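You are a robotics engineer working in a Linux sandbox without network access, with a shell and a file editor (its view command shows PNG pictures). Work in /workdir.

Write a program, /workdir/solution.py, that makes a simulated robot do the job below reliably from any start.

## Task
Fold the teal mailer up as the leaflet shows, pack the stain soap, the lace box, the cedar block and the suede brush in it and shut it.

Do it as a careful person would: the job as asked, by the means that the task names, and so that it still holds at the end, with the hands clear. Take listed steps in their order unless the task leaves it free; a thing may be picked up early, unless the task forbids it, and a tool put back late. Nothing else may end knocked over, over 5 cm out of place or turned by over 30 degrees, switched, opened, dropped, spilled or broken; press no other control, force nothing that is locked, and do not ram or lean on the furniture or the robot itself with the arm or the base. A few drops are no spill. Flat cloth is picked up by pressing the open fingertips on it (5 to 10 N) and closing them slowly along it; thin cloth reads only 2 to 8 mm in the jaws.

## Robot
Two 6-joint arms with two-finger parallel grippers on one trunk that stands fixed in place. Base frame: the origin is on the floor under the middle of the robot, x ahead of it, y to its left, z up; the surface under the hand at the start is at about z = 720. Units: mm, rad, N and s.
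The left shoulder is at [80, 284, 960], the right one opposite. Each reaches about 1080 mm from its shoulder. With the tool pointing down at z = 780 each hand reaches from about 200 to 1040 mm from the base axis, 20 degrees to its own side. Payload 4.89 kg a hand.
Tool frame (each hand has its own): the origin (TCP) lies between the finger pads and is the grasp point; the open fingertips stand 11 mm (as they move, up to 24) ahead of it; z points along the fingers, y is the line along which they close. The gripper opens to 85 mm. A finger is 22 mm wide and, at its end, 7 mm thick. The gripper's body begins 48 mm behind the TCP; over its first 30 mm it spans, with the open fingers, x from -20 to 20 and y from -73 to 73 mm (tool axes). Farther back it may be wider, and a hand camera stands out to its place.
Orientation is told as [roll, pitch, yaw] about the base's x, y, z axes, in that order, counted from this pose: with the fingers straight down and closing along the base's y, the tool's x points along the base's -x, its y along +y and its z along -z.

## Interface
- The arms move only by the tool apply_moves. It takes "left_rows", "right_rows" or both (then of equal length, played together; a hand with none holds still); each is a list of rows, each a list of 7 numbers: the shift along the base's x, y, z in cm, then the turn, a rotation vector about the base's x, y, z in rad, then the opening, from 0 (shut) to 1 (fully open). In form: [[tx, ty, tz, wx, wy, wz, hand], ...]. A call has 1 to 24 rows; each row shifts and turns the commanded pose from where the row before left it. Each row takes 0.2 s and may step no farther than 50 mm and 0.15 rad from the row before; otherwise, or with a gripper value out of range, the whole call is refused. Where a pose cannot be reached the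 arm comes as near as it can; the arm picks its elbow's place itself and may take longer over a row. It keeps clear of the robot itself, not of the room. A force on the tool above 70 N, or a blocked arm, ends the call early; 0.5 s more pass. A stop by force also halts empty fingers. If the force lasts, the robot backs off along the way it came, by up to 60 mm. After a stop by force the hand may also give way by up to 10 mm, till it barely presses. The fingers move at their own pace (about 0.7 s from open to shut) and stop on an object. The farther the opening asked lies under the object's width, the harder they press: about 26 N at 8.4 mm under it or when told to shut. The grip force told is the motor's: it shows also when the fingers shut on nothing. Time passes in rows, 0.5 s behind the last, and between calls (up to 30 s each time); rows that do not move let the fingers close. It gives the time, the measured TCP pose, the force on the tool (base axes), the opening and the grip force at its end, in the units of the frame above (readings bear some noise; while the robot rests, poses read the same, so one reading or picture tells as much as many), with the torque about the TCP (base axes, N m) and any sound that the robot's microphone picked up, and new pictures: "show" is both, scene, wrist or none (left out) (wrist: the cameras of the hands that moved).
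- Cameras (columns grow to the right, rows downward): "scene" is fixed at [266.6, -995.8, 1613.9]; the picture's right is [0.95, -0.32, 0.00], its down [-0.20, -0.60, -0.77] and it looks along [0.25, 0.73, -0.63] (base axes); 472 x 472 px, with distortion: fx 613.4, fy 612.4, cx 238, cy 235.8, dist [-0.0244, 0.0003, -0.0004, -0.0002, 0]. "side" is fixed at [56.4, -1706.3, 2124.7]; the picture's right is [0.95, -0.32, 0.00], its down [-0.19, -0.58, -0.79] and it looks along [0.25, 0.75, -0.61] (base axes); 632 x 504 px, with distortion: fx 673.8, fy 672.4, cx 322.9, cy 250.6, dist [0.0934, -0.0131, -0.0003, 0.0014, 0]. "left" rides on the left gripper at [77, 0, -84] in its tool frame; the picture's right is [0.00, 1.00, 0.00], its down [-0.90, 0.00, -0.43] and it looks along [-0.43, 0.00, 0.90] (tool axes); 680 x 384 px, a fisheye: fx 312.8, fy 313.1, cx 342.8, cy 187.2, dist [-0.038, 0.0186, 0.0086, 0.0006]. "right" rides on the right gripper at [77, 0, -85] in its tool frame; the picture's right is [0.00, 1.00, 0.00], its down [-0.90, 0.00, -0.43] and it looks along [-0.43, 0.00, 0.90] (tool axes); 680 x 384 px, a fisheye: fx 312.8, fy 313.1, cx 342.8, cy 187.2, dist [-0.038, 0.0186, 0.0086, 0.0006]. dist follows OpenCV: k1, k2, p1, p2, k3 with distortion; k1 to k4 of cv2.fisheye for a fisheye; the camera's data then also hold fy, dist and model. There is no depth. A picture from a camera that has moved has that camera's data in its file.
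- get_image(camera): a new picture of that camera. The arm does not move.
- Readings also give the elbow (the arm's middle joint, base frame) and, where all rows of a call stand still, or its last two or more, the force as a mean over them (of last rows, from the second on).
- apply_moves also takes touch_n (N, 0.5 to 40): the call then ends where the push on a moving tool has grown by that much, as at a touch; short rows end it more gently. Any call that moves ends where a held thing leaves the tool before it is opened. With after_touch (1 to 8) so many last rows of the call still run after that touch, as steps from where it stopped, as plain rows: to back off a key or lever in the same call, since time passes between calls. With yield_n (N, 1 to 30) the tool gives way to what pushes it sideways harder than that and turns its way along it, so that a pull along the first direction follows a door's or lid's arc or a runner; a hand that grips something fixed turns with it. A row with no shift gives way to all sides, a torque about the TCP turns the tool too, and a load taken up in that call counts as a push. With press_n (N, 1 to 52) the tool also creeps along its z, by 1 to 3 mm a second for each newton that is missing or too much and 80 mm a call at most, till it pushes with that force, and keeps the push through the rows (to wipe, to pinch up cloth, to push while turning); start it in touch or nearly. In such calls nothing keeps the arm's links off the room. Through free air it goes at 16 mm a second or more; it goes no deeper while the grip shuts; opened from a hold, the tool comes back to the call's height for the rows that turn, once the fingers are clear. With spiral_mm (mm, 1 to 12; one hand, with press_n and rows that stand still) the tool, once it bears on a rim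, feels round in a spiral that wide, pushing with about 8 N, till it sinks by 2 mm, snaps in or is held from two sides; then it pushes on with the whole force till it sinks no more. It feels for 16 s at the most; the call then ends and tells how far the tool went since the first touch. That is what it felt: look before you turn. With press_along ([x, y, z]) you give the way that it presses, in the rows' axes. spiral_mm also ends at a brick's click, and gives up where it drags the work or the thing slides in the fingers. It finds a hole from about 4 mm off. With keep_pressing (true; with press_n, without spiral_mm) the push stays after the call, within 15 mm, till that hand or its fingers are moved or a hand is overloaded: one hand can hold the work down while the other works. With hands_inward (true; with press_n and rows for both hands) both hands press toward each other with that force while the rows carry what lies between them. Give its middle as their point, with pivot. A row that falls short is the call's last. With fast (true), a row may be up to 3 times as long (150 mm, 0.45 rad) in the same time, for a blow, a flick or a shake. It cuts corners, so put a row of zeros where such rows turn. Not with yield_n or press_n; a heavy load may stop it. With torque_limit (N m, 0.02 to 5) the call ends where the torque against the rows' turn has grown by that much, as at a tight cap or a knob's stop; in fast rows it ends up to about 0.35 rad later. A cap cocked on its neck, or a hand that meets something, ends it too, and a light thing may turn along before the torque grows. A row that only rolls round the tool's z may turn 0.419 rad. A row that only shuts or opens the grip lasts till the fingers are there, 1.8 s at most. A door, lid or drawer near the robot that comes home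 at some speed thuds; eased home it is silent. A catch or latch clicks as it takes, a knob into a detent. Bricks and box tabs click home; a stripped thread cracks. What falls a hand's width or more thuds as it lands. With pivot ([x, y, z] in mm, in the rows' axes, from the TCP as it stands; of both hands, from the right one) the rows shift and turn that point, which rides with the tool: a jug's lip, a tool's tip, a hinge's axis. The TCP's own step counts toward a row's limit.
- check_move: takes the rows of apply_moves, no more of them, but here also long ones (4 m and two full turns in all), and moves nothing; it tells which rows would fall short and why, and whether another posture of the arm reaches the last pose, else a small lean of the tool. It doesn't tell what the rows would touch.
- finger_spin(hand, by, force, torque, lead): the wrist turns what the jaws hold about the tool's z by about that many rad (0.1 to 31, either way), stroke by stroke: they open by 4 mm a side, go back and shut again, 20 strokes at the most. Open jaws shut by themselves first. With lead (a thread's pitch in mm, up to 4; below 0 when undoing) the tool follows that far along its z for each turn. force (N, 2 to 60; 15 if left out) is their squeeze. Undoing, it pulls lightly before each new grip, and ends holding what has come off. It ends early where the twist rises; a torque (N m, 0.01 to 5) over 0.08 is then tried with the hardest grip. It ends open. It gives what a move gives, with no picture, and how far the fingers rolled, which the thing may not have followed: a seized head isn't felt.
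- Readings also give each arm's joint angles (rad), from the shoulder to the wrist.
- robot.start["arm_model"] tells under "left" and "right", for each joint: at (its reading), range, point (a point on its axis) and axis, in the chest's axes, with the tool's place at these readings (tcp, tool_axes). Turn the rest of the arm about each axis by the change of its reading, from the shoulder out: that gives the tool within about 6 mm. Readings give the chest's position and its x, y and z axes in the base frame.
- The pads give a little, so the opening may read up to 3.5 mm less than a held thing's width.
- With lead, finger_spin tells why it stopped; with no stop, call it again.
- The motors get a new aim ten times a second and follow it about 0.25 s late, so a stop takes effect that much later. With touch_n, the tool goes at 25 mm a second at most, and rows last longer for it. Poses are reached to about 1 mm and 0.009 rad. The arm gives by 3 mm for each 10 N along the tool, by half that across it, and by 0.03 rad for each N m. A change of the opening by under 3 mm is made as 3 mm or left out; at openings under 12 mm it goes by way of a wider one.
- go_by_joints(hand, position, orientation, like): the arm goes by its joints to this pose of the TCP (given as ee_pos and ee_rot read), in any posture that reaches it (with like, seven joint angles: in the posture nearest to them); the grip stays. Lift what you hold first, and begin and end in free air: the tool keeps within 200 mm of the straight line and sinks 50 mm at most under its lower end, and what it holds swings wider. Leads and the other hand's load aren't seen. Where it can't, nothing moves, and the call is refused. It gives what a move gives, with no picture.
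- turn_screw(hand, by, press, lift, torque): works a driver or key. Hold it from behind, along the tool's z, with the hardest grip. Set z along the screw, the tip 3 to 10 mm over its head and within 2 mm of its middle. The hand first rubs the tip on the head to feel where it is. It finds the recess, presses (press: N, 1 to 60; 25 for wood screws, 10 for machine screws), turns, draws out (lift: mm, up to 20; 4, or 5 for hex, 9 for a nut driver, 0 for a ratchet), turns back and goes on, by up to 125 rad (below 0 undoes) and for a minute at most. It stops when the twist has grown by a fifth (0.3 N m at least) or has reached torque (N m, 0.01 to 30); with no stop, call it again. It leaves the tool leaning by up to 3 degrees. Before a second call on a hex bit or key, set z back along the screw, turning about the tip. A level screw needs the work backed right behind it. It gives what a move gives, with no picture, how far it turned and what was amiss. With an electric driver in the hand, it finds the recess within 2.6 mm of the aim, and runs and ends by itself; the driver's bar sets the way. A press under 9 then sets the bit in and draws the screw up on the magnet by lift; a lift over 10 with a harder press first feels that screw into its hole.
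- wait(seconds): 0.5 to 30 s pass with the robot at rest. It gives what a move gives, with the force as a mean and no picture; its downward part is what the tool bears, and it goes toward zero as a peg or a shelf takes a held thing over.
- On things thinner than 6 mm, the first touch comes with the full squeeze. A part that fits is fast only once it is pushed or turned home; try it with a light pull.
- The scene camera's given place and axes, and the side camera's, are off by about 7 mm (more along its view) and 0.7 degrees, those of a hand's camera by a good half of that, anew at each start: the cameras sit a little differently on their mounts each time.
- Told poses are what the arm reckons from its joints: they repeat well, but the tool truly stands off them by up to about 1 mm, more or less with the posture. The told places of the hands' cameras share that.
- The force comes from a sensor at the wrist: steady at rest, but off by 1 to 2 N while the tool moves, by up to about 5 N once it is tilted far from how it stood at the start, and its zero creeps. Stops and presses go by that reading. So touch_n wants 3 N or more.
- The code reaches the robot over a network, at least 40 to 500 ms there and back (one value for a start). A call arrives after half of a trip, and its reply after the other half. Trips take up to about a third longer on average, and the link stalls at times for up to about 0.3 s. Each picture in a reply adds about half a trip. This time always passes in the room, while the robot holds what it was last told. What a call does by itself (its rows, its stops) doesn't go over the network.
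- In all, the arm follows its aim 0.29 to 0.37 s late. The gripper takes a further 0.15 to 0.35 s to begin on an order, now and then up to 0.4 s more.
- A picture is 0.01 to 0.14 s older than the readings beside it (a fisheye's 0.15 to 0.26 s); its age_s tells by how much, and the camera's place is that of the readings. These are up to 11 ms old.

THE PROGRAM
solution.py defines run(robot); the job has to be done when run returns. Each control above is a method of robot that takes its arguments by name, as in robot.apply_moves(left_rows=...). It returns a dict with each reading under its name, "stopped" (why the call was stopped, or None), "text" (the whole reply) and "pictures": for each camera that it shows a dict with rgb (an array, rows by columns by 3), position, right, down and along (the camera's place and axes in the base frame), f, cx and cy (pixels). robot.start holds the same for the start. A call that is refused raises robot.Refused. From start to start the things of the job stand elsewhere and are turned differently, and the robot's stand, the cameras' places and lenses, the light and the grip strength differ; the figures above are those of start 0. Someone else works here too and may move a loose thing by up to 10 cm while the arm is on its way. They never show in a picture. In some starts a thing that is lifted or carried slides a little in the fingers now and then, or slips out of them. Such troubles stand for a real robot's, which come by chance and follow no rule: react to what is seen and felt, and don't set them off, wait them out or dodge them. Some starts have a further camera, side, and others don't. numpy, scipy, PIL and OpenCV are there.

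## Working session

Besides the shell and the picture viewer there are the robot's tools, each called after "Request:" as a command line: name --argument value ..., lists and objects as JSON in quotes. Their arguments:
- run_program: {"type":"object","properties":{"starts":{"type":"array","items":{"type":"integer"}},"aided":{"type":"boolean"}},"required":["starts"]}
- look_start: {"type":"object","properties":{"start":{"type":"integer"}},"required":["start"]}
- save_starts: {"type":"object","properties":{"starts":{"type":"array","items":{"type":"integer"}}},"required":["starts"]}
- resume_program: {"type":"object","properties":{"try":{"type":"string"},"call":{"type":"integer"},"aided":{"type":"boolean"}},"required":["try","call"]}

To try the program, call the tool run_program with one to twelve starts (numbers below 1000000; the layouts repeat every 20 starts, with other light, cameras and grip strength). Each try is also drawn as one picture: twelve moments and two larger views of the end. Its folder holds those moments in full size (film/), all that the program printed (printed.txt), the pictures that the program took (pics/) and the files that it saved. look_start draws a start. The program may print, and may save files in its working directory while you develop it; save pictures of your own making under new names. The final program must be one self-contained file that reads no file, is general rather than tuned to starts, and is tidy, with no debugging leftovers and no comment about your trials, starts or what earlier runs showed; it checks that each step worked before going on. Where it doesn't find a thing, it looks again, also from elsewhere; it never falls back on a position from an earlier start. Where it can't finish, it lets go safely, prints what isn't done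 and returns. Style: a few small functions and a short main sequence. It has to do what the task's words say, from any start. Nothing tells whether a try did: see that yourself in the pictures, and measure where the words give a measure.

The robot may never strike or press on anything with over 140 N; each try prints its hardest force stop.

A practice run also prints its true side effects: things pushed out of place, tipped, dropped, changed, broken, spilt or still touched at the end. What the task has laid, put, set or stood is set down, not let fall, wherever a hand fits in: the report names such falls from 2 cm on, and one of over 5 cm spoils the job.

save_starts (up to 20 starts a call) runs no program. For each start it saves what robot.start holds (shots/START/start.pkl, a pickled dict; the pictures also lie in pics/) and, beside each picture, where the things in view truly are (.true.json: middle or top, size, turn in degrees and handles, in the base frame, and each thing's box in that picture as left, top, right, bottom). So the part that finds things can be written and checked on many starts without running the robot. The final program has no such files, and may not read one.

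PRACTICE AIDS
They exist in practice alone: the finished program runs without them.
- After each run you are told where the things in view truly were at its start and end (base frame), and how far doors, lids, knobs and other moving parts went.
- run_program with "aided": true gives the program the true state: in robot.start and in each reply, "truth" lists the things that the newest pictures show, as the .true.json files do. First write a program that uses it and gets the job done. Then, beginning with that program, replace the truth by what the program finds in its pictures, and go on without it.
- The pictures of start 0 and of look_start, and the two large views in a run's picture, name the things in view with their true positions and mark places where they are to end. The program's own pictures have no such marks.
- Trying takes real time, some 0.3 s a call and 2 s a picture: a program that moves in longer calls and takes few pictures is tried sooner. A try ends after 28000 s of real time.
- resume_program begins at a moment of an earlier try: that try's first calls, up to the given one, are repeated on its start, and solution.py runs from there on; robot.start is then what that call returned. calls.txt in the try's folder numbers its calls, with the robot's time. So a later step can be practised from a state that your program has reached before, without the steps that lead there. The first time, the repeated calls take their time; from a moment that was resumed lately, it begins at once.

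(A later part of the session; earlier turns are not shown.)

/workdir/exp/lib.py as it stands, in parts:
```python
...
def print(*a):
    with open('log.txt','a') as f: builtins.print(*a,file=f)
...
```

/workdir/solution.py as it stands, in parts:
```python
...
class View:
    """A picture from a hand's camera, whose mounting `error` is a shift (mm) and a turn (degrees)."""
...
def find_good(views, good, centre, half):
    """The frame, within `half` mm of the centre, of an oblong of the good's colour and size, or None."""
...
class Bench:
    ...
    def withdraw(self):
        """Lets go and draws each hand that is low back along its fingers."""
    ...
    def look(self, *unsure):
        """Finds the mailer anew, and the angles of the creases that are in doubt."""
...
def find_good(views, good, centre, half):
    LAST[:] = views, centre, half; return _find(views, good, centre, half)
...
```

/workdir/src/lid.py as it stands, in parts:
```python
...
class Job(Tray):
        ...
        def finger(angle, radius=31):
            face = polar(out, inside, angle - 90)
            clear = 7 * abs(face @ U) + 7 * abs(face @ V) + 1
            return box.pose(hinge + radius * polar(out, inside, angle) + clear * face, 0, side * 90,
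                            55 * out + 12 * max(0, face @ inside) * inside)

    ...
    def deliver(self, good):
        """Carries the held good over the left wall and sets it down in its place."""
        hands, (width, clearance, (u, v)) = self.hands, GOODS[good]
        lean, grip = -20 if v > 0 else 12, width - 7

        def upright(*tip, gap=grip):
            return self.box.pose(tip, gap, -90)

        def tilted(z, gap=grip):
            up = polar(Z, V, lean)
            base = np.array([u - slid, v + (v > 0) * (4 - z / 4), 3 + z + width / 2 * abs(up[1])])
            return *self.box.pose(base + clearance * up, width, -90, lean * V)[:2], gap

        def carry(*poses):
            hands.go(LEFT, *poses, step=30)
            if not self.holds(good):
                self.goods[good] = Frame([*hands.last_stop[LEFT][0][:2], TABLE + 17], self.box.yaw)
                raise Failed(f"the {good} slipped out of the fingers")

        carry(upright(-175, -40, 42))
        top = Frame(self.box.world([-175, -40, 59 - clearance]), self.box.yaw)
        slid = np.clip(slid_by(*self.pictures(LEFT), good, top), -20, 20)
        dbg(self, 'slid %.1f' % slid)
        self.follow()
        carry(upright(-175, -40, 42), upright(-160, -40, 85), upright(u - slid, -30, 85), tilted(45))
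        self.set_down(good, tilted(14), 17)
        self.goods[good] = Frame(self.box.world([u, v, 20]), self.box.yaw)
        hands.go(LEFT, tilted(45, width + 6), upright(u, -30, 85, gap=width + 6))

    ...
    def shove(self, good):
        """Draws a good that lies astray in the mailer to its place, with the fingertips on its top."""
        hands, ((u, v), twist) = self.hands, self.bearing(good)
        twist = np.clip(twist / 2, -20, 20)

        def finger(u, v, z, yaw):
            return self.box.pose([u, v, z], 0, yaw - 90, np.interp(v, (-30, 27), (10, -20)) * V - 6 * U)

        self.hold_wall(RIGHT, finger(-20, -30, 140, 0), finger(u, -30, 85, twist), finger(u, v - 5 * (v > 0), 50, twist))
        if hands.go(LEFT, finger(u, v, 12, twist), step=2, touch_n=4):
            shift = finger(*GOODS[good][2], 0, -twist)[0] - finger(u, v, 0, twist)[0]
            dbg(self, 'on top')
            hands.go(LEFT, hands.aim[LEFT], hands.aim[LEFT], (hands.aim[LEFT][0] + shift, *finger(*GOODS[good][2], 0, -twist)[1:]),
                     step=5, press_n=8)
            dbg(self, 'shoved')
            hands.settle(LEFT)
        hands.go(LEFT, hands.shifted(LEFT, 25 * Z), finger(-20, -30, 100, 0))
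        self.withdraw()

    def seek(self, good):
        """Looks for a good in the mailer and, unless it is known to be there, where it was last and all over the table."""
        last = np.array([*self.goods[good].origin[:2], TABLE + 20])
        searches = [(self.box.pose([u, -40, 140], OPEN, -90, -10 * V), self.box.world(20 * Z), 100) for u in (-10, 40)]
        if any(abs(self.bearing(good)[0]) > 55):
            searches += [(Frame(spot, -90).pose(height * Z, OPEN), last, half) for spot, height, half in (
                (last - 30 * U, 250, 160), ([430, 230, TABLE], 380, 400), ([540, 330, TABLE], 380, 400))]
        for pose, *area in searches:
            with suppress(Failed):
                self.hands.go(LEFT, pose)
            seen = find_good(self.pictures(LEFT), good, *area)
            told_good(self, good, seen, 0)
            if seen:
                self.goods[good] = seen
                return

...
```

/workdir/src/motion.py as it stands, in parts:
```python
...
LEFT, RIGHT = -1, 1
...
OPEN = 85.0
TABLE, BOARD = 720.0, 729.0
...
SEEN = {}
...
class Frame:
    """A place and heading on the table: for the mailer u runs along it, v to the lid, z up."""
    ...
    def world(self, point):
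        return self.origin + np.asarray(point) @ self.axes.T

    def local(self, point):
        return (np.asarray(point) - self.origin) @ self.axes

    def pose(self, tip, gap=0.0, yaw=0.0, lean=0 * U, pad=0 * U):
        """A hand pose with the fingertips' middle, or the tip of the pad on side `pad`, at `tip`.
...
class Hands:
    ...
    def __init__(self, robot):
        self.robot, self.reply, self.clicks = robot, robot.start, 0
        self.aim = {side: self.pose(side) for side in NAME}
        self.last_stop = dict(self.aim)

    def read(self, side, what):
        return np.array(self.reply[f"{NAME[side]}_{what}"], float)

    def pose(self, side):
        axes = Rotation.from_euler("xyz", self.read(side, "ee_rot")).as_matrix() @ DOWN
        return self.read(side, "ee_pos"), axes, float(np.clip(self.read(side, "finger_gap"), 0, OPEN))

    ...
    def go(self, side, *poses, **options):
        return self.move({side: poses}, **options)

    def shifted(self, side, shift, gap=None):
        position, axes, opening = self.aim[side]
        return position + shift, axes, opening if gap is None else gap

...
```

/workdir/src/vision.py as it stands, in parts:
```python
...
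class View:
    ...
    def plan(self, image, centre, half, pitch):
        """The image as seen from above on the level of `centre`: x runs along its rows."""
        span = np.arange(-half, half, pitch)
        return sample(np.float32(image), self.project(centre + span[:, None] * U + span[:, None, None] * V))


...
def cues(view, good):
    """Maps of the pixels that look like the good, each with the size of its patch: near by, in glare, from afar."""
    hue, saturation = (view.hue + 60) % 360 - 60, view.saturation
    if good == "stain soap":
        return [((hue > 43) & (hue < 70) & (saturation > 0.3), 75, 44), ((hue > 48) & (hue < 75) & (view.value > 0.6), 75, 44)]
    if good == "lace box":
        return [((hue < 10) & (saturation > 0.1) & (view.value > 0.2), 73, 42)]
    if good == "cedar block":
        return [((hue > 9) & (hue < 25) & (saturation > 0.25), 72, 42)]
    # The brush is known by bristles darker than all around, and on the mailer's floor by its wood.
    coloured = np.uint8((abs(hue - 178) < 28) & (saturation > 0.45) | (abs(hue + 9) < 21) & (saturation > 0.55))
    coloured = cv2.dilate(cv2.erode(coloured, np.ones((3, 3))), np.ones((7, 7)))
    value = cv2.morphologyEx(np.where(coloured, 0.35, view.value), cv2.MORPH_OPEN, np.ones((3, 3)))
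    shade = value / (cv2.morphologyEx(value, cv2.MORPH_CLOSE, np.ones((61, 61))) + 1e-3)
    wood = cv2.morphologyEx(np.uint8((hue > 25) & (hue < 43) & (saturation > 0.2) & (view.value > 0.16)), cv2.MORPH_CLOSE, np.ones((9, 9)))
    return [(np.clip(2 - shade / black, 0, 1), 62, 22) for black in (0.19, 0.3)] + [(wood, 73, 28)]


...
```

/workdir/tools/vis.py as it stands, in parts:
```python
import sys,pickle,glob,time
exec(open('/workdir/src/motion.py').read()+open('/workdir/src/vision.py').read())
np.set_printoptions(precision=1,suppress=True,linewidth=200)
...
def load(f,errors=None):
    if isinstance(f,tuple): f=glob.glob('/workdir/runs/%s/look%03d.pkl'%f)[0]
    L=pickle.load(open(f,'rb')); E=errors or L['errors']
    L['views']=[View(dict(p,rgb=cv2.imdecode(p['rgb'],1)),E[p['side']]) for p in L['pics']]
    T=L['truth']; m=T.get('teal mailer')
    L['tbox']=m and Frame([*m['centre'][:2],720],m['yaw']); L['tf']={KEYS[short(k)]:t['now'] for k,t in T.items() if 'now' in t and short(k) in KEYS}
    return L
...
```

```bash
cd /workdir && python3 - <<'E'
def sub(f,a,b):
    s=open(f).read(); assert s.count(a)==1,(f,a,s.count(a)); open(f,'w').write(s.replace(a,b))
sub('src/motion.py','''        self.last_stop = dict(self.aim)

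    def read''','''
    def read''')
sub('src/motion.py','''        self.last_stop = dict(self.aim)
''','')
sub('src/lid.py','''                self.goods[good] = Frame([*hands.last_stop[LEFT][0][:2], TABLE + 17], self.box.yaw)
''','')
sub('src/lid.py','''        carry(upright(-175, -40, 42))
        top =''','''        self.goods[good] = Frame(self.box.world([-175, -40, 17]), self.box.yaw)
        carry(upright(-175, -40, 42))
        top =''')
sub('src/lid.py','''        hands.go(LEFT, hands.shifted(LEFT, 25 * Z), finger(-20, -30, 100, 0))
        self.withdraw()
''','''        hands.go(LEFT, hands.shifted(LEFT, 25 * Z), finger(-20, -30, 100, 0))
        self.look()
''')
sub('src/lid.py','''        """Looks for a good in the mailer and, unless it is known to be there, where it was last and all over the table."""
        last = np.array([*self.goods[good].origin[:2], TABLE + 20])
''','''        """Looks for a good in the mailer and, unless it is known to be there, where it was last and all over the table."""
        last, table = np.array([*self.goods[good].origin[:2], TABLE + 20]), np.array([530, 200, TABLE + 20])
''')
sub('src/lid.py','''            searches += [(Frame(spot, -90).pose(height * Z, OPEN), last, half) for spot, height, half in (
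                (last - 30 * U, 250, 160), ([430, 230, TABLE], 380, 400), ([540, 330, TABLE], 380, 400))]
''','''            searches += [(Frame(spot, -90).pose(height * Z, OPEN), *area) for spot, height, *area in (
                (last - 30 * U, 250, last, 160), ([430, 230, TABLE], 380, table, 400), ([540, 330, TABLE], 380, table, 400))]
''')
E
cat tools/g4.py; cat > tools/g7.py <<'E'
# scores of goods that are NOT in the box, in in-box views
import sys,pickle,glob,numpy as np,cv2
sys.path.insert(0,'.')
import solution as S
S.LOCAL=True
res={g:[] for g in S.GOODS}
for f in sorted(glob.glob('runs/'+sys.argv[1]+'/look*.pkl')):
    d=pickle.load(open(f,'rb'))
    if d['tag']!='good' or d['half']!=100: continue
    vs=[S.View(dict(p,rgb=cv2.imdecode(p['rgb'],1)),d['errors'][p['side']]) for p in d['pics']]
    order=list(S.GOODS)
    for g in order[order.index(d['good'])+1:]:
        S.find_good(vs,g,d['centre'],100); res[g].append((round(S.SEEN[g]),f[5:-4]))
for g in res: print(g,len(res[g]),sorted(res[g])[::-1][:6])
E
./mk f1; python3 tools/g7.py '04[578]_*'
```

```text
exec(open('/workdir/tools/vis.py').read())
R={}
for f in sorted(glob.glob('runs/%s/look*.pkl'%sys.argv[1])):
    L=pickle.load(open(f,'rb'))
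    if L['tag'] not in('good','survey'): continue
    L=load(f); n=f[5:-4].replace('/look',' ')
    for g in ([L['good']] if L['tag']=='good' else GOODS):
        if len(sys.argv)>2 and sys.argv[2] not in g: continue
        c,h=(L['centre'],L['half']) if L['tag']=='good' else (np.array([560,300,746]),400)
        if h==140: h=125
        t=time.time(); F=find_good(L['views'],g,c,h); T=L['truth'].get(g)
        there=T and np.linalg.norm(np.array(T['centre'][:2])-c[:2])<h
        e=F and T and np.r_[F.local(T['centre'])[:2],(F.yaw-T['yaw']+90)%180-90]
        if there and F and abs(e).max()<12: R.setdefault((g,h),[]).append([SEEN[g],*e])
        else: print(n,g,h,'there' if there else 'absent','%.0f'%SEEN[g],e,'%.1fs'%(time.time()-t))
for k,a in sorted(R.items()):
    a=np.array(a); print(k,len(a),'score',np.percentile(a[:,0],[0,50]),'mean',a[:,1:].mean(0),'max',abs(a[:,1:]).max(0))
stain soap 0 []
lace box 16 [(0, '048_start4/look017'), (0, '048_start19/look017'), (0, '048_start15/look017'), (0, '048_start14/look017'), (0, '048_start1/look017'), (0, '048_start0/look017')]
cedar block 43 [(8, '045_start9/look024'), (7, '047_start13/look022'), (5, '048_start19/look021'), (5, '048_start0/look021'), (4, '047_start3/look021'), (4, '047_start12/look021')]
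suede brush 62 [(43, '048_start1/look024'), (39, '048_start1/look026'), (37, '048_start1/look032'), (37, '048_start1/look030'), (34, '048_start1/look028'), (17, '048_start15/look025')]
```

```bash
cd /workdir && cat tools/v3.py tools/vis.py
```

```text
exec(open('/workdir/tools/vis.py').read())
ims=[]
for k in eval(sys.argv[1]):
    L=load(k); v=L['views'][0]; g=L['good']; print(k,g,L['centre'],L['truth'].get(g))
    c=L['centre']
    row=[np.dstack([v.plan(v.camera['rgb'][...,i],c,110,.55) for i in(2,1,0)])]+[np.dstack([255*v.plan(m,c,110,.55)]*3) for m,*_ in cues(v,g)]
    ims.append(np.uint8(np.clip(np.hstack(row),0,255)))
cv2.imwrite('/tmp/a.png',np.vstack(ims))
import sys,pickle,glob,time
exec(open('/workdir/src/motion.py').read()+open('/workdir/src/vision.py').read())
np.set_printoptions(precision=1,suppress=True,linewidth=200)
def short(k):
    k=k.replace('teal mailer ',''); return ''.join(w[0] for w in k.split()).upper() if k!='lid' else 'LID'
KEYS={'FW':'front','BW':'back','LID':'lid','TF':'tuck'}
for _s,_c in((-1,'L'),(1,'R')): KEYS.update({_c+a:(_s,b) for a,b in(('FE','front ear'),('BE','back ear'),('LW','wing'),('OW','outer'),('WT','top'),('IW','inner'))})
def load(f,errors=None):
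    if isinstance(f,tuple): f=glob.glob('/workdir/runs/%s/look%03d.pkl'%f)[0]
    L=pickle.load(open(f,'rb')); E=errors or L['errors']
    L['views']=[View(dict(p,rgb=cv2.imdecode(p['rgb'],1)),E[p['side']]) for p in L['pics']]
    T=L['truth']; m=T.get('teal mailer')
    L['tbox']=m and Frame([*m['centre'][:2],720],m['yaw']); L['tf']={KEYS[short(k)]:t['now'] for k,t in T.items() if 'now' in t and short(k) in KEYS}
    return L
def err(b,t): return np.r_[b.local(t.origin)[:2],(t.yaw-b.yaw+180)%360-180]
def draw(v,box=None,folds=None,k=2,crop=None,col=(0,0,255)):
    im=cv2.resize(v.camera['rgb'][...,::-1],None,fx=k,fy=k,interpolation=cv2.INTER_CUBIC)
    if box:
        P=outlines(box,folds); F=v.faces(P)
        for f in F:
            for p in f: cv2.circle(im,tuple(np.round((p+.5)*k-.5).astype(int)),0,col,-1)
        _,S,_=v.edges(P,3)
        for p in S: cv2.circle(im,tuple(np.round((p+.5)*k-.5).astype(int)),1,(0,255,255),-1)
    return im if crop is None else im[crop[1]*k:crop[3]*k,crop[0]*k:crop[2]*k]
```

```bash
cd /workdir && cat > tools/v4.py <<'E'
exec(open('/workdir/tools/vis.py').read())
ims=[]
for k in eval(sys.argv[1]):
    L=load(k); v=L['views'][0]; g=sys.argv[2]; c=L['centre']
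    F=find_good([v],g,c,L['half']); print(k,SEEN[g],F and (F.origin-c,F.yaw))
    row=[np.dstack([v.plan(v.camera['rgb'][...,i],c,110,.8) for i in(2,1,0)])]+[np.dstack([255*v.plan(m,c,110,.8)]*3) for m,*_ in cues(v,g)]
    ims.append(np.uint8(np.clip(np.hstack(row),0,255)))
cv2.imwrite('/tmp/a.png',np.vstack(ims))
E
python3 tools/v4.py "[('048_start1',24),('048_start0',29),('048_start19',29)]" 'suede brush'
```

```text
('048_start1', 24) 42.50346310424805 (array([ 47., -42.,   0.]), -90)
('048_start0', 29) 54.830844974517824 (array([31., 42.,  0.]), -90)
('048_start19', 29) 54.13733021545411 (array([32., 42.,  0.]), -90)
```

View /tmp/a.png

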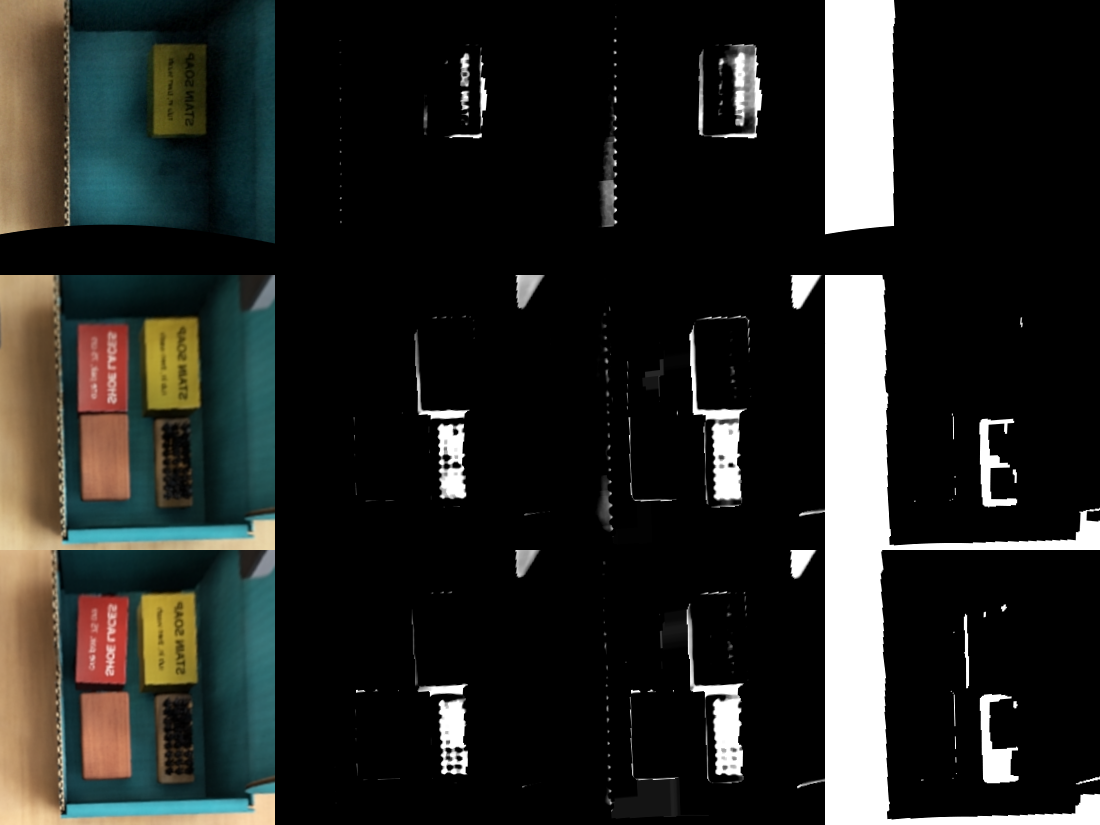

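```bash
cd /workdir && python3 tools/g4.py '04[578]_*' brush | tail -8; python3 - <<'E'
def sub(f,a,b):
    s=open(f).read(); assert s.count(a)==1,(f,a,s.count(a)); open(f,'w').write(s.replace(a,b))
sub('src/vision.py','''    coloured = np.uint8((abs(hue - 178) < 28) & (saturation > 0.45) | (abs(hue + 9) < 21) & (saturation > 0.55))
    coloured = cv2.dilate(cv2.erode(coloured, np.ones((3, 3))), np.ones((7, 7)))''','''    coloured = (abs(hue - 178) < 28) & (saturation > 0.45) | ((abs(hue + 9) < 21) | (abs(hue - 65) < 18)) & (saturation > 0.55)
    coloured = cv2.dilate(cv2.erode(np.uint8(coloured), np.ones((3, 3))), np.ones((7, 7)))''')
E
./mk f1; echo; python3 tools/g4.py '04[578]_*' brush | tail -8;  python3 tools/g7.py '04[578]_*' | tail -1
```

```text
('suede brush', 100) 18 score [54.1 73.4] mean [1.  1.9 0.3] max [3.8 3.  2. ]
('suede brush', 125) 54 score [56.1 81.1] mean [-0.1  0.4 -0.1] max [2.5 5.  4. ]
('suede brush', 400) 16 score [69.3 81.5] mean [ 1.1  3.7 -0.8] max [ 9.1 10.   5. ]

('suede brush', 100) 18 score [54.1 73.4] mean [ 0.6  1.9 -0.5] max [3.4 3.  8. ]
('suede brush', 125) 54 score [56.1 81.1] mean [-0.1  0.4 -0.1] max [2.5 5.  4. ]
('suede brush', 400) 16 score [69.3 81.5] mean [ 1.1  3.7 -0.8] max [ 9.1 10.   5. ]
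suede brush 62 [(14, '048_start14/look025'), (13, '048_start14/look021'), (10, '048_start19/look025'), (10, '047_start5/look027'), (10, '045_start9/look028'), (9, '047_start3/look025')]
```

```bash
cd /workdir && cat > tools/g8.py <<'E'
exec(open('/workdir/tools/vis.py').read())
for f in sorted(glob.glob('runs/%s/look*.pkl'%sys.argv[1])):
    L=pickle.load(open(f,'rb'))
    if L['tag']!='good' or L['half']!=100 or L['good']!='suede brush': continue
    L=load(f); g=L['good']; F=find_good(L['views'],g,L['centre'],100); T=L['truth'].get(g)
    print(f[5:-4],'%.0f'%SEEN[g],F and T and np.r_[F.local(T['centre'])[:2],(F.yaw-T['yaw']+90)%180-90])
E
python3 tools/g8.py '04[78]_*'
```

```text
047_start12/look029 88 [-1.5  2.2 -1. ]
047_start13/look030 73 [0.  2.7 0. ]
047_start17/look029 85 [ 1.  3. -1.]
047_start3/look029 74 [0.3 1.4 1. ]
047_start5/look031 66 [-0.6  0.8 -1. ]
047_start8/look029 74 [ 0.4  0.4 -1. ]
048_start0/look029 64 [-1.2  2.5  2. ]
048_start1/look041 67 [ 1.7  2.8 -5. ]
048_start14/look029 60 [3.2 1.3 2. ]
048_start15/look029 61 [-0.2  1.3 -8. ]
048_start19/look029 54 [3.4 1.5 2. ]
048_start4/look029 57 [2.1 2.8 1. ]
```

```bash
cd /workdir && python3 tools/v4.py "[('048_start15',29),('048_start1',41),('048_start14',29)]" 'suede brush'
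```

```text
('048_start15', 29) 60.622361309051506 (array([30.6, 39.7,  0. ]), -99)
('048_start1', 41) 67.38152234458923 (array([29.8, 44.1,  0. ]), -96)
('048_start14', 29) 60.184374217987056 (array([32., 41.,  0.]), -90)
```

View /tmp/a.png

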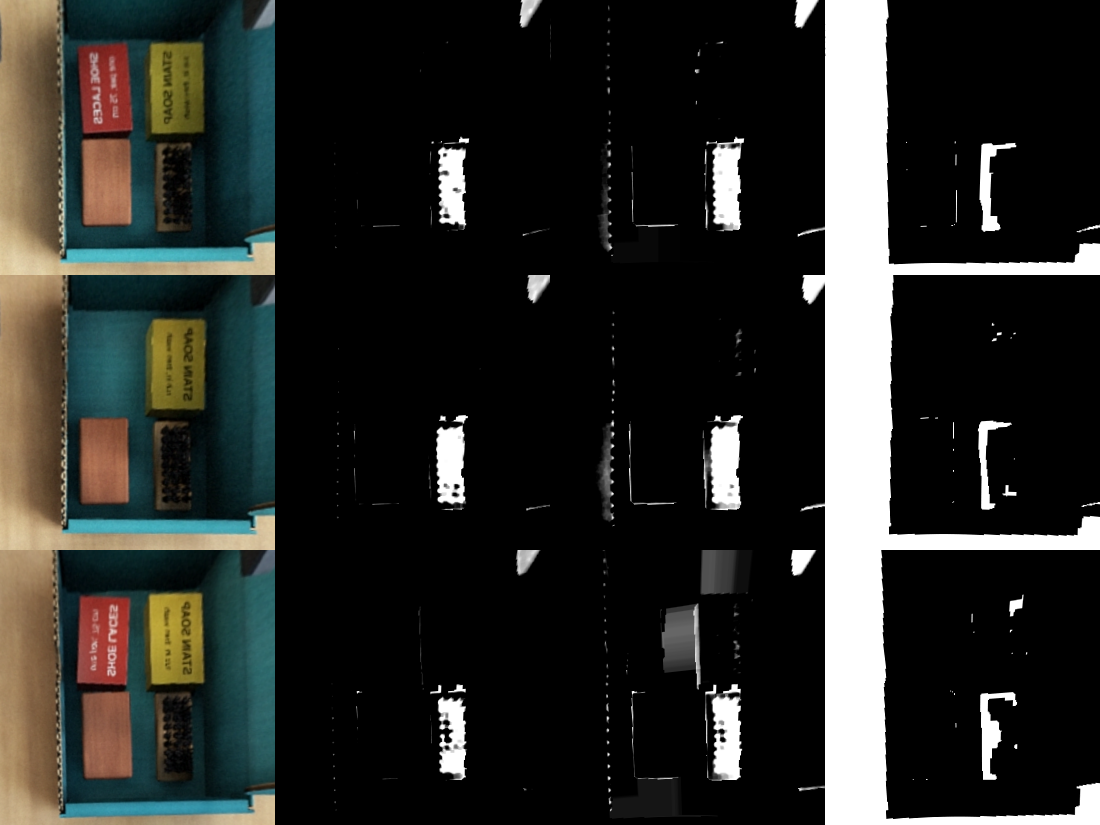

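Request:
run_program --starts '[1,23,29,31,38,42]' --aided true

```text
start 1: the program ran to its end; ended at 748 s after 428 calls; force stops 1, the hardest at 70 N; side effects: none; picture: runs/049_start1/film.png
truly, at the start (base frame, mm): teal mailer middle [377.0, -123.0, 721.0], turned -70.0 degrees; stain soap middle [516.0, 216.0, 738.0], turned 37.0 degrees; teal mailer inside top [381.0, -122.0, 723.0], turned -70.0 degrees; lace box middle [468.0, 272.0, 737.0], turned 31.0 degrees; cedar block middle [432.0, 338.0, 737.0], turned 37.0 degrees; suede brush middle [384.0, 394.0, 737.0], turned 31.0 degrees; leaflet middle [809.0, -153.0, 853.0], turned -92.0 degrees; teal mailer tuck flap middle [626.0, -32.0, 721.0], turned to -0.0 degrees (shut 90.0, open 0.0); teal mailer right lid wing middle [585.0, -162.0, 721.0], turned to 0.0 degrees (shut 90.0, open 0.0); teal mailer lid middle [546.0, -61.0, 721.0], turned to -0.0 degrees (shut 90.0, open 0.0); teal mailer back wall middle [463.0, -92.0, 721.0], turned to -0.0 degrees (shut 90.0, open 0.0); teal mailer right back ear middle [504.0, -207.0, 721.0], turned to 0.0 degrees (shut 90.0, open 0.0); teal mailer left lid wing middle [510.0, 41.0, 721.0], turned to 0.0 degrees (shut 90.0, open 0.0); goods board middle [450.0, 305.0, 724.0], turned 34.0 degrees; teal mailer left back ear middle [419.0, 22.0, 721.0], turned to 0.0 degrees (shut 90.0, open 0.0); teal mailer right outer wall middle [422.0, -243.0, 721.0], turned to 0.0 degrees (shut 90.0, open 0.0)
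truly, at the end (base frame, mm): teal mailer middle [491.0, -161.0, 721.0], turned -93.0 degrees; stain soap middle [518.0, -196.0, 732.0], turned -93.0 degrees; teal mailer inside top [495.0, -162.0, 723.0], turned -93.0 degrees; lace box middle [465.0, -195.0, 731.0], turned -93.0 degrees; cedar block middle [467.0, -121.0, 731.0], turned -93.0 degrees; suede brush middle [526.0, -122.0, 731.0], turned -93.0 degrees; teal mailer left wall top middle [496.0, -66.0, 779.0], turned to 92.0 degrees (shut 90.0, open 0.0); teal mailer right wall top middle [486.0, -256.0, 780.0], turned to 88.5 degrees (shut 90.0, open 0.0); teal mailer left front ear middle [461.0, -65.0, 750.0], turned to 89.5 degrees (shut 90.0, open 0.0); teal mailer right front ear middle [452.0, -255.0, 750.0], turned to 89.5 degrees (shut 90.0, open 0.0); teal mailer left lid wing middle [495.0, -76.0, 756.0], turned to 94.2 degrees (shut 90.0, open 0.0); teal mailer left outer wall middle [496.0, -63.0, 751.0], turned to 89.5 degrees (shut 90.0, open 0.0); teal mailer right lid wing middle [486.0, -247.0, 756.0], turned to 94.0 degrees (shut 90.0, open 0.0); teal mailer right outer wall middle [486.0, -260.0, 751.0], turned to 89.5 degrees (shut 90.0, open 0.0); teal mailer left inner wall middle [496.0, -70.0, 751.0], turned to 87.2 degrees (shut 90.0, open 0.0); teal mailer right inner wall middle [486.0, -253.0, 751.0], turned to 90.8 degrees (shut 90.0, open 0.0)
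truly, parts that move: teal mailer tuck flap turns from 90 (shut) to 0 (open) degrees: -0 at the start, -0 to 113 on the way, 88.4 at the end; teal mailer right lid wing turns from 90 (shut) to 0 (open) degrees: 0 at the start, 0 to 166.8 on the way, 94 at the end; teal mailer lid turns from 90 (shut) to 0 (open) degrees: -0 at the start, -35.6 to 91.2 on the way, 91.1 at the end; teal mailer back wall turns from 90 (shut) to 0 (open) degrees: -0 at the start, -0 to 138.1 on the way, 91.1 at the end; teal mailer right back ear turns from 90 (shut) to 0 (open) degrees: 0 at the start, -5.4 to 156.6 on the way, 89.5 at the end; teal mailer left lid wing turns from 90 (shut) to 0 (open) degrees: 0 at the start, -1.1 to 166 on the way, 94.2 at the end; teal mailer left back ear turns from 90 (shut) to 0 (open) degrees: 0 at the start, -5.4 to 159.2 on the way, 89.5 at the end; teal mailer right outer wall turns from 90 (shut) to 0 (open) degrees: 0 at the start, 0 to 90.5 on the way, 89.5 at the end
The mailer is folded, packed and shut.

start 23: the program ran to its end; ended at 758 s after 430 calls; force stops 0; side effects: none; picture: runs/049_start23/film.png
truly, at the start (base frame, mm): teal mailer middle [408.0, -33.0, 721.0], turned -117.0 degrees; stain soap middle [382.0, 301.0, 738.0], turned -2.0 degrees; teal mailer inside top [411.0, -35.0, 723.0], turned -117.0 degrees; lace box middle [381.0, 375.0, 737.0], turned -8.0 degrees; cedar block middle [396.0, 448.0, 737.0], turned -2.0 degrees; suede brush middle [395.0, 522.0, 737.0], turned -8.0 degrees; teal mailer left back ear middle [543.0, 34.0, 721.0], turned to 0.0 degrees (shut 90.0, open 0.0); teal mailer left lid wing middle [618.0, -20.0, 721.0], turned to 0.0 degrees (shut 90.0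, open 0.0); teal mailer left outer wall middle [467.0, 80.0, 721.0], turned to 0.0 degrees (shut 90.0, open 0.0); teal mailer left wall top middle [481.0, 109.0, 721.0], turned to 0.0 degrees (shut 90.0, open 0.0); teal mailer left inner wall middle [496.0, 137.0, 721.0], turned to 0.0 degrees (shut 90.0, open 0.0); teal mailer back wall middle [488.0, -75.0, 721.0], turned to -0.0 degrees (shut 90.0, open 0.0); teal mailer lid middle [567.0, -116.0, 721.0], turned to 0.0 degrees (shut 90.0, open 0.0); leaflet middle [793.0, -45.0, 853.0], turned -91.0 degrees; teal mailer left front ear middle [385.0, 116.0, 721.0], turned to -0.0 degrees (shut 90.0, open 0.0); teal mailer tuck flap middle [643.0, -155.0, 721.0], turned to -0.0 degrees (shut 90.0, open 0.0)
truly, at the end (base frame, mm): teal mailer middle [486.0, -81.0, 721.0], turned -91.0 degrees; stain soap middle [512.0, -120.0, 732.0], turned -92.0 degrees; teal mailer inside top [490.0, -81.0, 723.0], turned -91.0 degrees; lace box middle [459.0, -118.0, 731.0], turned -92.0 degrees; cedar block middle [461.0, -45.0, 731.0], turned -92.0 degrees; suede brush middle [519.0, -46.0, 731.0], turned -92.0 degrees; teal mailer left wall top middle [488.0, 14.0, 779.0], turned to 91.6 degrees (shut 90.0, open 0.0); teal mailer right wall top middle [484.0, -176.0, 780.0], turned to 88.0 degrees (shut 90.0, open 0.0); teal mailer left front ear middle [454.0, 15.0, 750.0], turned to 89.5 degrees (shut 90.0, open 0.0); teal mailer right front ear middle [449.0, -175.0, 750.0], turned to 89.5 degrees (shut 90.0, open 0.0); teal mailer left lid wing middle [488.0, 4.0, 756.0], turned to 95.7 degrees (shut 90.0, open 0.0); teal mailer left outer wall middle [488.0, 17.0, 751.0], turned to 89.5 degrees (shut 90.0, open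 0.0); teal mailer right lid wing middle [484.0, -167.0, 756.0], turned to 94.3 degrees (shut 90.0, open 0.0); teal mailer right outer wall middle [484.0, -180.0, 751.0], turned to 89.5 degrees (shut 90.0, open 0.0); teal mailer left inner wall middle [488.0, 10.0, 751.0], turned to 87.7 degrees (shut 90.0, open 0.0); teal mailer right inner wall middle [484.0, -173.0, 751.0], turned to 91.3 degrees (shut 90.0, open 0.0)
truly, parts that move: teal mailer left back ear turns from 90 (shut) to 0 (open) degrees: 0 at the start, -5.1 to 157.8 on the way, 89.5 at the end; teal mailer left lid wing turns from 90 (shut) to 0 (open) degrees: 0 at the start, 0 to 168.5 on the way, 95.7 at the end; teal mailer left outer wall turns from 90 (shut) to 0 (open) degrees: 0 at the start, 0 to 90.4 on the way, 89.5 at the end; teal mailer left wall top turns from 90 (shut) to 0 (open) degrees: 0 at the start, -0.4 to 93.3 on the way, 91.6 at the end; teal mailer left inner wall turns from 90 (shut) to 0 (open) degrees: 0 at the start, 0 to 128.3 on the way, 87.7 at the end; teal mailer back wall turns from 90 (shut) to 0 (open) degrees: -0 at the start, -0 to 137.9 on the way, 91.2 at the end; teal mailer lid turns from 90 (shut) to 0 (open) degrees: 0 at the start, -35.3 to 91.1 on the way, 90.9 at the end; teal mailer left front ear turns from 90 (shut) to 0 (open) degrees: -0 at the start, -1.6 to 160.6 on the way, 89.5 at the end
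The mailer is folded, packed and shut.

start 29: the program ran to its end; ended at 760 s after 454 calls; force stops 1, the hardest at 70 N; side effects: none; picture: runs/049_start29/film.png
truly, at the start (base frame, mm): teal mailer middle [347.0, -114.0, 721.0], turned -76.0 degrees; stain soap middle [332.0, 294.0, 738.0], turned -105.0 degrees; teal mailer inside top [351.0, -113.0, 723.0], turned -76.0 degrees; lace box middle [405.0, 278.0, 737.0], turned -111.0 degrees; cedar block middle [472.0, 247.0, 737.0], turned -105.0 degrees; suede brush middle [545.0, 232.0, 737.0], turned -111.0 degrees; goods board middle [438.0, 263.0, 724.0], turned -108.0 degrees; leaflet middle [757.0, -22.0, 853.0], turned -82.0 degrees; teal mailer lid middle [522.0, -71.0, 721.0], turned to -0.0 degrees (shut 90.0, open 0.0); teal mailer tuck flap middle [604.0, -51.0, 721.0], turned to -0.0 degrees (shut 90.0, open 0.0); teal mailer right lid wing middle [549.0, -176.0, 721.0], turned to 0.0 degrees (shut 90.0, open 0.0); teal mailer back wall middle [436.0, -92.0, 721.0], turned to -0.0 degrees (shut 90.0, open 0.0); teal mailer left lid wing middle [497.0, 34.0, 721.0], turned to 0.0 degrees (shut 90.0, open 0.0); teal mailer right back ear middle [463.0, -211.0, 721.0], turned to 0.0 degrees (shut 90.0, open 0.0); teal mailer left back ear middle [405.0, 26.0, 721.0], turned to 0.0 degrees (shut 90.0, open 0.0); teal mailer right outer wall middle [378.0, -238.0, 721.0], turned to 0.0 degrees (shut 90.0, open 0.0)
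truly, at the end (base frame, mm): teal mailer middle [478.0, -133.0, 721.0], turned -91.0 degrees; stain soap middle [505.0, -171.0, 732.0], turned -92.0 degrees; teal mailer inside top [482.0, -133.0, 723.0], turned -91.0 degrees; lace box middle [448.0, -171.0, 731.0], turned -92.0 degrees; cedar block middle [450.0, -95.0, 731.0], turned -91.0 degrees; suede brush middle [510.0, -94.0, 731.0], turned -91.0 degrees; teal mailer left wall top middle [480.0, -38.0, 779.0], turned to 90.8 degrees (shut 90.0, open 0.0); teal mailer right wall top middle [476.0, -228.0, 780.0], turned to 88.6 degrees (shut 90.0, open 0.0); teal mailer left front ear middle [445.0, -37.0, 750.0], turned to 89.5 degrees (shut 90.0, open 0.0); teal mailer right front ear middle [441.0, -228.0, 750.0], turned to 89.5 degrees (shut 90.0, open 0.0); teal mailer left lid wing middle [479.0, -48.0, 756.0], turned to 94.1 degrees (shut 90.0, open 0.0); teal mailer left outer wall middle [480.0, -35.0, 751.0], turned to 89.5 degrees (shut 90.0, open 0.0); teal mailer right lid wing middle [476.0, -218.0, 756.0], turned to 95.4 degrees (shut 90.0, open 0.0); teal mailer right outer wall middle [476.0, -232.0, 751.0], turned to 89.5 degrees (shut 90.0, open 0.0); teal mailer left inner wall middle [480.0, -42.0, 751.0], turned to 88.4 degrees (shut 90.0, open 0.0); teal mailer right inner wall middle [476.0, -225.0, 751.0], turned to 90.7 degrees (shut 90.0, open 0.0)
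truly, parts that move: teal mailer lid turns from 90 (shut) to 0 (open) degrees: -0 at the start, -37 to 91.3 on the way, 90.9 at the end; teal mailer tuck flap turns from 90 (shut) to 0 (open) degrees: -0 at the start, -0 to 113.1 on the way, 88.7 at the end; teal mailer right lid wing turns from 90 (shut) to 0 (open) degrees: 0 at the start, 0 to 168.7 on the way, 95.4 at the end; teal mailer back wall turns from 90 (shut) to 0 (open) degrees: -0 at the start, -0 to 137.5 on the way, 91.3 at the end; teal mailer left lid wing turns from 90 (shut) to 0 (open) degrees: 0 at the start, 0 to 166 on the way, 94.1 at the end; teal mailer right back ear turns from 90 (shut) to 0 (open) degrees: 0 at the start, -4.5 to 156.5 on the way, 89.6 at the end; teal mailer left back ear turns from 90 (shut) to 0 (open) degrees: 0 at the start, -4.5 to 157.7 on the way, 89.5 at the end; teal mailer right outer wall turns from 90 (shut) to 0 (open) degrees: 0 at the start, 0 to 90.5 on the way, 89.5 at the end
The mailer is folded, packed and shut.

start 31: the program ran to its end; ended at 734 s after 445 calls; force stops 1, the hardest at 70 N; side effects: none; picture: runs/049_start31/film.png
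truly, at the start (base frame, mm): teal mailer middle [416.0, -31.0, 721.0], turned -115.0 degrees; stain soap middle [594.0, 328.0, 738.0], turned 77.0 degrees; teal mailer inside top [420.0, -33.0, 723.0], turned -115.0 degrees; lace box middle [521.0, 341.0, 737.0], turned 71.0 degrees; cedar block middle [452.0, 369.0, 737.0], turned 77.0 degrees; suede brush middle [379.0, 382.0, 737.0], turned 71.0 degrees; teal mailer left back ear middle [549.0, 42.0, 721.0], turned to 0.0 degrees (shut 90.0, open 0.0); teal mailer left lid wing middle [626.0, -9.0, 721.0], turned to 0.0 degrees (shut 90.0, open 0.0); teal mailer back wall middle [498.0, -69.0, 721.0], turned to -0.0 degrees (shut 90.0, open 0.0); teal mailer lid middle [579.0, -107.0, 721.0], turned to 0.0 degrees (shut 90.0, open 0.0); leaflet middle [800.0, -12.0, 853.0], turned -85.0 degrees; teal mailer left outer wall middle [471.0, 85.0, 721.0], turned to 0.0 degrees (shut 90.0, open 0.0); teal mailer left wall top middle [484.0, 114.0, 721.0], turned to 0.0 degrees (shut 90.0, open 0.0); goods board middle [487.0, 355.0, 724.0], turned 74.0 degrees; teal mailer tuck flap middle [656.0, -143.0, 721.0], turned to -0.0 degrees (shut 90.0, open 0.0); teal mailer left inner wall middle [498.0, 143.0, 721.0], turned to 0.0 degrees (shut 90.0, open 0.0)
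truly, at the end (base frame, mm): teal mailer middle [491.0, -82.0, 721.0], turned -92.0 degrees; stain soap middle [518.0, -118.0, 732.0], turned 88.0 degrees; teal mailer inside top [495.0, -82.0, 723.0], turned -92.0 degrees; lace box middle [465.0, -117.0, 731.0], turned 89.0 degrees; cedar block middle [466.0, -45.0, 731.0], turned 88.0 degrees; suede brush middle [524.0, -41.0, 731.0], turned 88.0 degrees; teal mailer left wall top middle [494.0, 13.0, 780.0], turned to 88.9 degrees (shut 90.0, open 0.0); teal mailer right wall top middle [489.0, -177.0, 780.0], turned to 88.8 degrees (shut 90.0, open 0.0); teal mailer left front ear middle [460.0, 14.0, 750.0], turned to 89.5 degrees (shut 90.0, open 0.0); teal mailer right front ear middle [454.0, -176.0, 750.0], turned to 89.5 degrees (shut 90.0, open 0.0); teal mailer left lid wing middle [494.0, 3.0, 756.0], turned to 94.2 degrees (shut 90.0, open 0.0); teal mailer right lid wing middle [489.0, -167.0, 756.0], turned to 94.2 degrees (shut 90.0, open 0.0); teal mailer left outer wall middle [494.0, 16.0, 751.0], turned to 89.5 degrees (shut 90.0, open 0.0); teal mailer right outer wall middle [489.0, -181.0, 751.0], turned to 89.5 degrees (shut 90.0, open 0.0); teal mailer left inner wall middle [494.0, 9.0, 751.0], turned to 90.4 degrees (shut 90.0, open 0.0); teal mailer right inner wall middle [489.0, -173.0, 751.0], turned to 90.5 degrees (shut 90.0, open 0.0)
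truly, parts that move: teal mailer left back ear turns from 90 (shut) to 0 (open) degrees: 0 at the start, -5.4 to 155.4 on the way, 89.5 at the end; teal mailer left lid wing turns from 90 (shut) to 0 (open) degrees: 0 at the start, -1.4 to 167.3 on the way, 94.2 at the end; teal mailer back wall turns from 90 (shut) to 0 (open) degrees: -0 at the start, -0 to 138.1 on the way, 91.3 at the end; teal mailer lid turns from 90 (shut) to 0 (open) degrees: 0 at the start, -37 to 91.1 on the way, 90.9 at the end; teal mailer left outer wall turns from 90 (shut) to 0 (open) degrees: 0 at the start, 0 to 90.4 on the way, 89.5 at the end; teal mailer left wall top turns from 90 (shut) to 0 (open) degrees: 0 at the start, -0.4 to 90.4 on the way, 88.9 at the end; teal mailer tuck flap turns from 90 (shut) to 0 (open) degrees: -0 at the start, -0 to 113.4 on the way, 88.7 at the end; teal mailer left inner wall turns from 90 (shut) to 0 (open) degrees: 0 at the start, 0 to 128.1 on the way, 90.4 at the end
front_wall: the panel slipped off the fingers
The mailer is folded, packed and shut.

start 38: the program ran to its end; ended at 792 s after 439 calls; force stops 0; side effects: lace box broken; picture: runs/049_start38/film.png
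truly, at the start (base frame, mm): teal mailer middle [341.0, -113.0, 721.0], turned -116.0 degrees; stain soap middle [384.0, 308.0, 738.0], turned -60.0 degrees; teal mailer inside top [345.0, -115.0, 723.0], turned -116.0 degrees; lace box middle [446.0, 349.0, 737.0], turned -66.0 degrees; cedar block middle [516.0, 376.0, 737.0], turned -60.0 degrees; suede brush middle [578.0, 416.0, 737.0], turned -66.0 degrees; leaflet middle [789.0, -66.0, 853.0], turned -90.0 degrees; teal mailer left lid wing middle [552.0, -96.0, 721.0], turned to 0.0 degrees (shut 90.0, open 0.0); teal mailer left back ear middle [476.0, -43.0, 721.0], turned to 0.0 degrees (shut 90.0, open 0.0); teal mailer left inner wall middle [427.0, 59.0, 721.0], turned to 0.0 degrees (shut 90.0, open 0.0); teal mailer lid middle [502.0, -193.0, 721.0], turned to 0.0 degrees (shut 90.0, open 0.0); teal mailer left wall top middle [412.0, 30.0, 721.0], turned to 0.0 degrees (shut 90.0, open 0.0); goods board middle [481.0, 362.0, 724.0], turned -63.0 degrees; teal mailer tuck flap middle [579.0, -230.0, 721.0], turned to -0.0 degrees (shut 90.0, open 0.0); teal mailer left outer wall middle [398.0, 1.0, 721.0], turned to 0.0 degrees (shut 90.0, open 0.0); teal mailer back wall middle [423.0, -153.0, 721.0], turned to -0.0 degrees (shut 90.0, open 0.0)
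truly, at the end (base frame, mm): teal mailer middle [491.0, -81.0, 721.0], turned -91.0 degrees; teal mailer inside top [495.0, -81.0, 723.0], turned -91.0 degrees; cedar block middle [462.0, -45.0, 731.0], turned -92.0 degrees; suede brush middle [522.0, -45.0, 731.0], turned -92.0 degrees; teal mailer left wall top middle [492.0, 14.0, 779.0], turned to 90.8 degrees (shut 90.0, open 0.0); teal mailer right wall top middle [489.0, -176.0, 780.0], turned to 89.6 degrees (shut 90.0, open 0.0); teal mailer left front ear middle [458.0, 15.0, 750.0], turned to 89.5 degrees (shut 90.0, open 0.0); teal mailer right front ear middle [454.0, -176.0, 750.0], turned to 89.5 degrees (shut 90.0, open 0.0); teal mailer left lid wing middle [492.0, 4.0, 756.0], turned to 96.0 degrees (shut 90.0, open 0.0); teal mailer left outer wall middle [493.0, 17.0, 751.0], turned to 89.5 degrees (shut 90.0, open 0.0); teal mailer left inner wall middle [492.0, 10.0, 751.0], turned to 88.5 degrees (shut 90.0, open 0.0); teal mailer right lid wing middle [489.0, -167.0, 756.0], turned to 93.9 degrees (shut 90.0, open 0.0); teal mailer right outer wall middle [489.0, -180.0, 751.0], turned to 89.5 degrees (shut 90.0, open 0.0); teal mailer right inner wall middle [489.0, -173.0, 751.0], turned to 89.7 degrees (shut 90.0, open 0.0); teal mailer left back ear middle [526.0, 13.0, 749.0], turned to 89.6 degrees (shut 90.0, open 0.0); teal mailer right back ear middle [522.0, -177.0, 749.0], turned to 89.6 degrees (shut 90.0, open 0.0)
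truly, parts that move: teal mailer left lid wing turns from 90 (shut) to 0 (open) degrees: 0 at the start, -0.4 to 169 on the way, 96 at the end; teal mailer left back ear turns from 90 (shut) to 0 (open) degrees: 0 at the start, -4.2 to 157.8 on the way, 89.6 at the end; teal mailer left inner wall turns from 90 (shut) to 0 (open) degrees: 0 at the start, 0 to 128.8 on the way, 88.5 at the end; teal mailer lid turns from 90 (shut) to 0 (open) degrees: 0 at the start, -37.8 to 91.2 on the way, 91 at the end; teal mailer left wall top turns from 90 (shut) to 0 (open) degrees: 0 at the start, -0.4 to 92.3 on the way, 90.8 at the end; teal mailer tuck flap turns from 90 (shut) to 0 (open) degrees: -0 at the start, -0 to 112.9 on the way, 88.6 at the end; teal mailer left outer wall turns from 90 (shut) to 0 (open) degrees: 0 at the start, 0 to 90.4 on the way, 89.5 at the end; teal mailer back wall turns from 90 (shut) to 0 (open) degrees: -0 at the start, -0 to 137.3 on the way, 91.2 at the end
The mailer is folded, packed and shut.

start 42: the program ran to its end; ended at 810 s after 463 calls; force stops 0; side effects: none; picture: runs/049_start42/film.png
truly, at the start (base frame, mm): teal mailer middle [335.0, -191.0, 721.0], turned -124.0 degrees; stain soap middle [435.0, 159.0, 738.0], turned 39.0 degrees; teal mailer inside top [338.0, -194.0, 723.0], turned -124.0 degrees; lace box middle [385.0, 214.0, 737.0], turned 33.0 degrees; cedar block middle [348.0, 279.0, 737.0], turned 39.0 degrees; suede brush middle [298.0, 334.0, 737.0], turned 33.0 degrees; leaflet middle [758.0, -92.0, 853.0], turned -103.0 degrees; teal mailer left lid wing middle [546.0, -202.0, 721.0], turned to 0.0 degrees (shut 90.0, open 0.0); teal mailer tuck flap middle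 [555.0, -338.0, 721.0], turned to -0.0 degrees (shut 90.0, open 0.0); teal mailer left back ear middle [477.0, -139.0, 721.0], turned to 0.0 degrees (shut 90.0, open 0.0); teal mailer lid middle [484.0, -291.0, 721.0], turned to 0.0 degrees (shut 90.0, open 0.0); teal mailer back wall middle [410.0, -242.0, 721.0], turned to -0.0 degrees (shut 90.0, open 0.0); teal mailer left wall top middle [424.0, -58.0, 721.0], turned to 0.0 degrees (shut 90.0, open 0.0); teal mailer left inner wall middle [442.0, -32.0, 721.0], turned to 0.0 degrees (shut 90.0, open 0.0); teal mailer left outer wall middle [406.0, -85.0, 721.0], turned to 0.0 degrees (shut 90.0, open 0.0); goods board middle [366.0, 247.0, 724.0], turned 36.0 degrees
truly, at the end (base frame, mm): teal mailer middle [485.0, -210.0, 721.0], turned -91.0 degrees; stain soap middle [515.0, -245.0, 732.0], turned -91.0 degrees; lace box middle [458.0, -246.0, 731.0], turned -91.0 degrees; cedar block middle [458.0, -171.0, 731.0], turned -91.0 degrees; suede brush middle [520.0, -169.0, 731.0], turned -93.0 degrees; teal mailer right wall top middle [484.0, -305.0, 780.0], turned to 89.2 degrees (shut 90.0, open 0.0); teal mailer left wall top middle [486.0, -114.0, 779.0], turned to 90.9 degrees (shut 90.0, open 0.0); teal mailer right front ear middle [449.0, -304.0, 750.0], turned to 89.5 degrees (shut 90.0, open 0.0); teal mailer left front ear middle [451.0, -114.0, 750.0], turned to 89.5 degrees (shut 90.0, open 0.0); teal mailer right lid wing middle [484.0, -294.0, 756.0], turned to 95.5 degrees (shut 90.0, open 0.0); teal mailer right outer wall middle [484.0, -308.0, 751.0], turned to 89.5 degrees (shut 90.0, open 0.0); teal mailer left lid wing middle [485.0, -124.0, 756.0], turned to 94.6 degrees (shut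 90.0, open 0.0); teal mailer left outer wall middle [486.0, -111.0, 751.0], turned to 89.5 degrees (shut 90.0, open 0.0); teal mailer right inner wall middle [484.0, -301.0, 751.0], turned to 90.1 degrees (shut 90.0, open 0.0); teal mailer left inner wall middle [486.0, -118.0, 751.0], turned to 88.4 degrees (shut 90.0, open 0.0); teal mailer left back ear middle [519.0, -115.0, 749.0], turned to 89.6 degrees (shut 90.0, open 0.0)
truly, parts that move: teal mailer left lid wing turns from 90 (shut) to 0 (open) degrees: 0 at the start, 0 to 165.8 on the way, 94.6 at the end; teal mailer tuck flap turns from 90 (shut) to 0 (open) degrees: -0 at the start, -0 to 112.2 on the way, 88.6 at the end; teal mailer left back ear turns from 90 (shut) to 0 (open) degrees: 0 at the start, -5.4 to 157.7 on the way, 89.6 at the end; teal mailer lid turns from 90 (shut) to 0 (open) degrees: 0 at the start, -34.4 to 91 on the way, 91 at the end; teal mailer back wall turns from 90 (shut) to 0 (open) degrees: -0 at the start, -0 to 138.1 on the way, 91.2 at the end; teal mailer left wall top turns from 90 (shut) to 0 (open) degrees: 0 at the start, -0.4 to 92.4 on the way, 90.9 at the end; teal mailer left inner wall turns from 90 (shut) to 0 (open) degrees: 0 at the start, 0 to 126.4 on the way, 88.4 at the end; teal mailer left outer wall turns from 90 (shut) to 0 (open) degrees: 0 at the start, 0 to 90.4 on the way, 89.5 at the end
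The mailer is folded, packed and shut.
```

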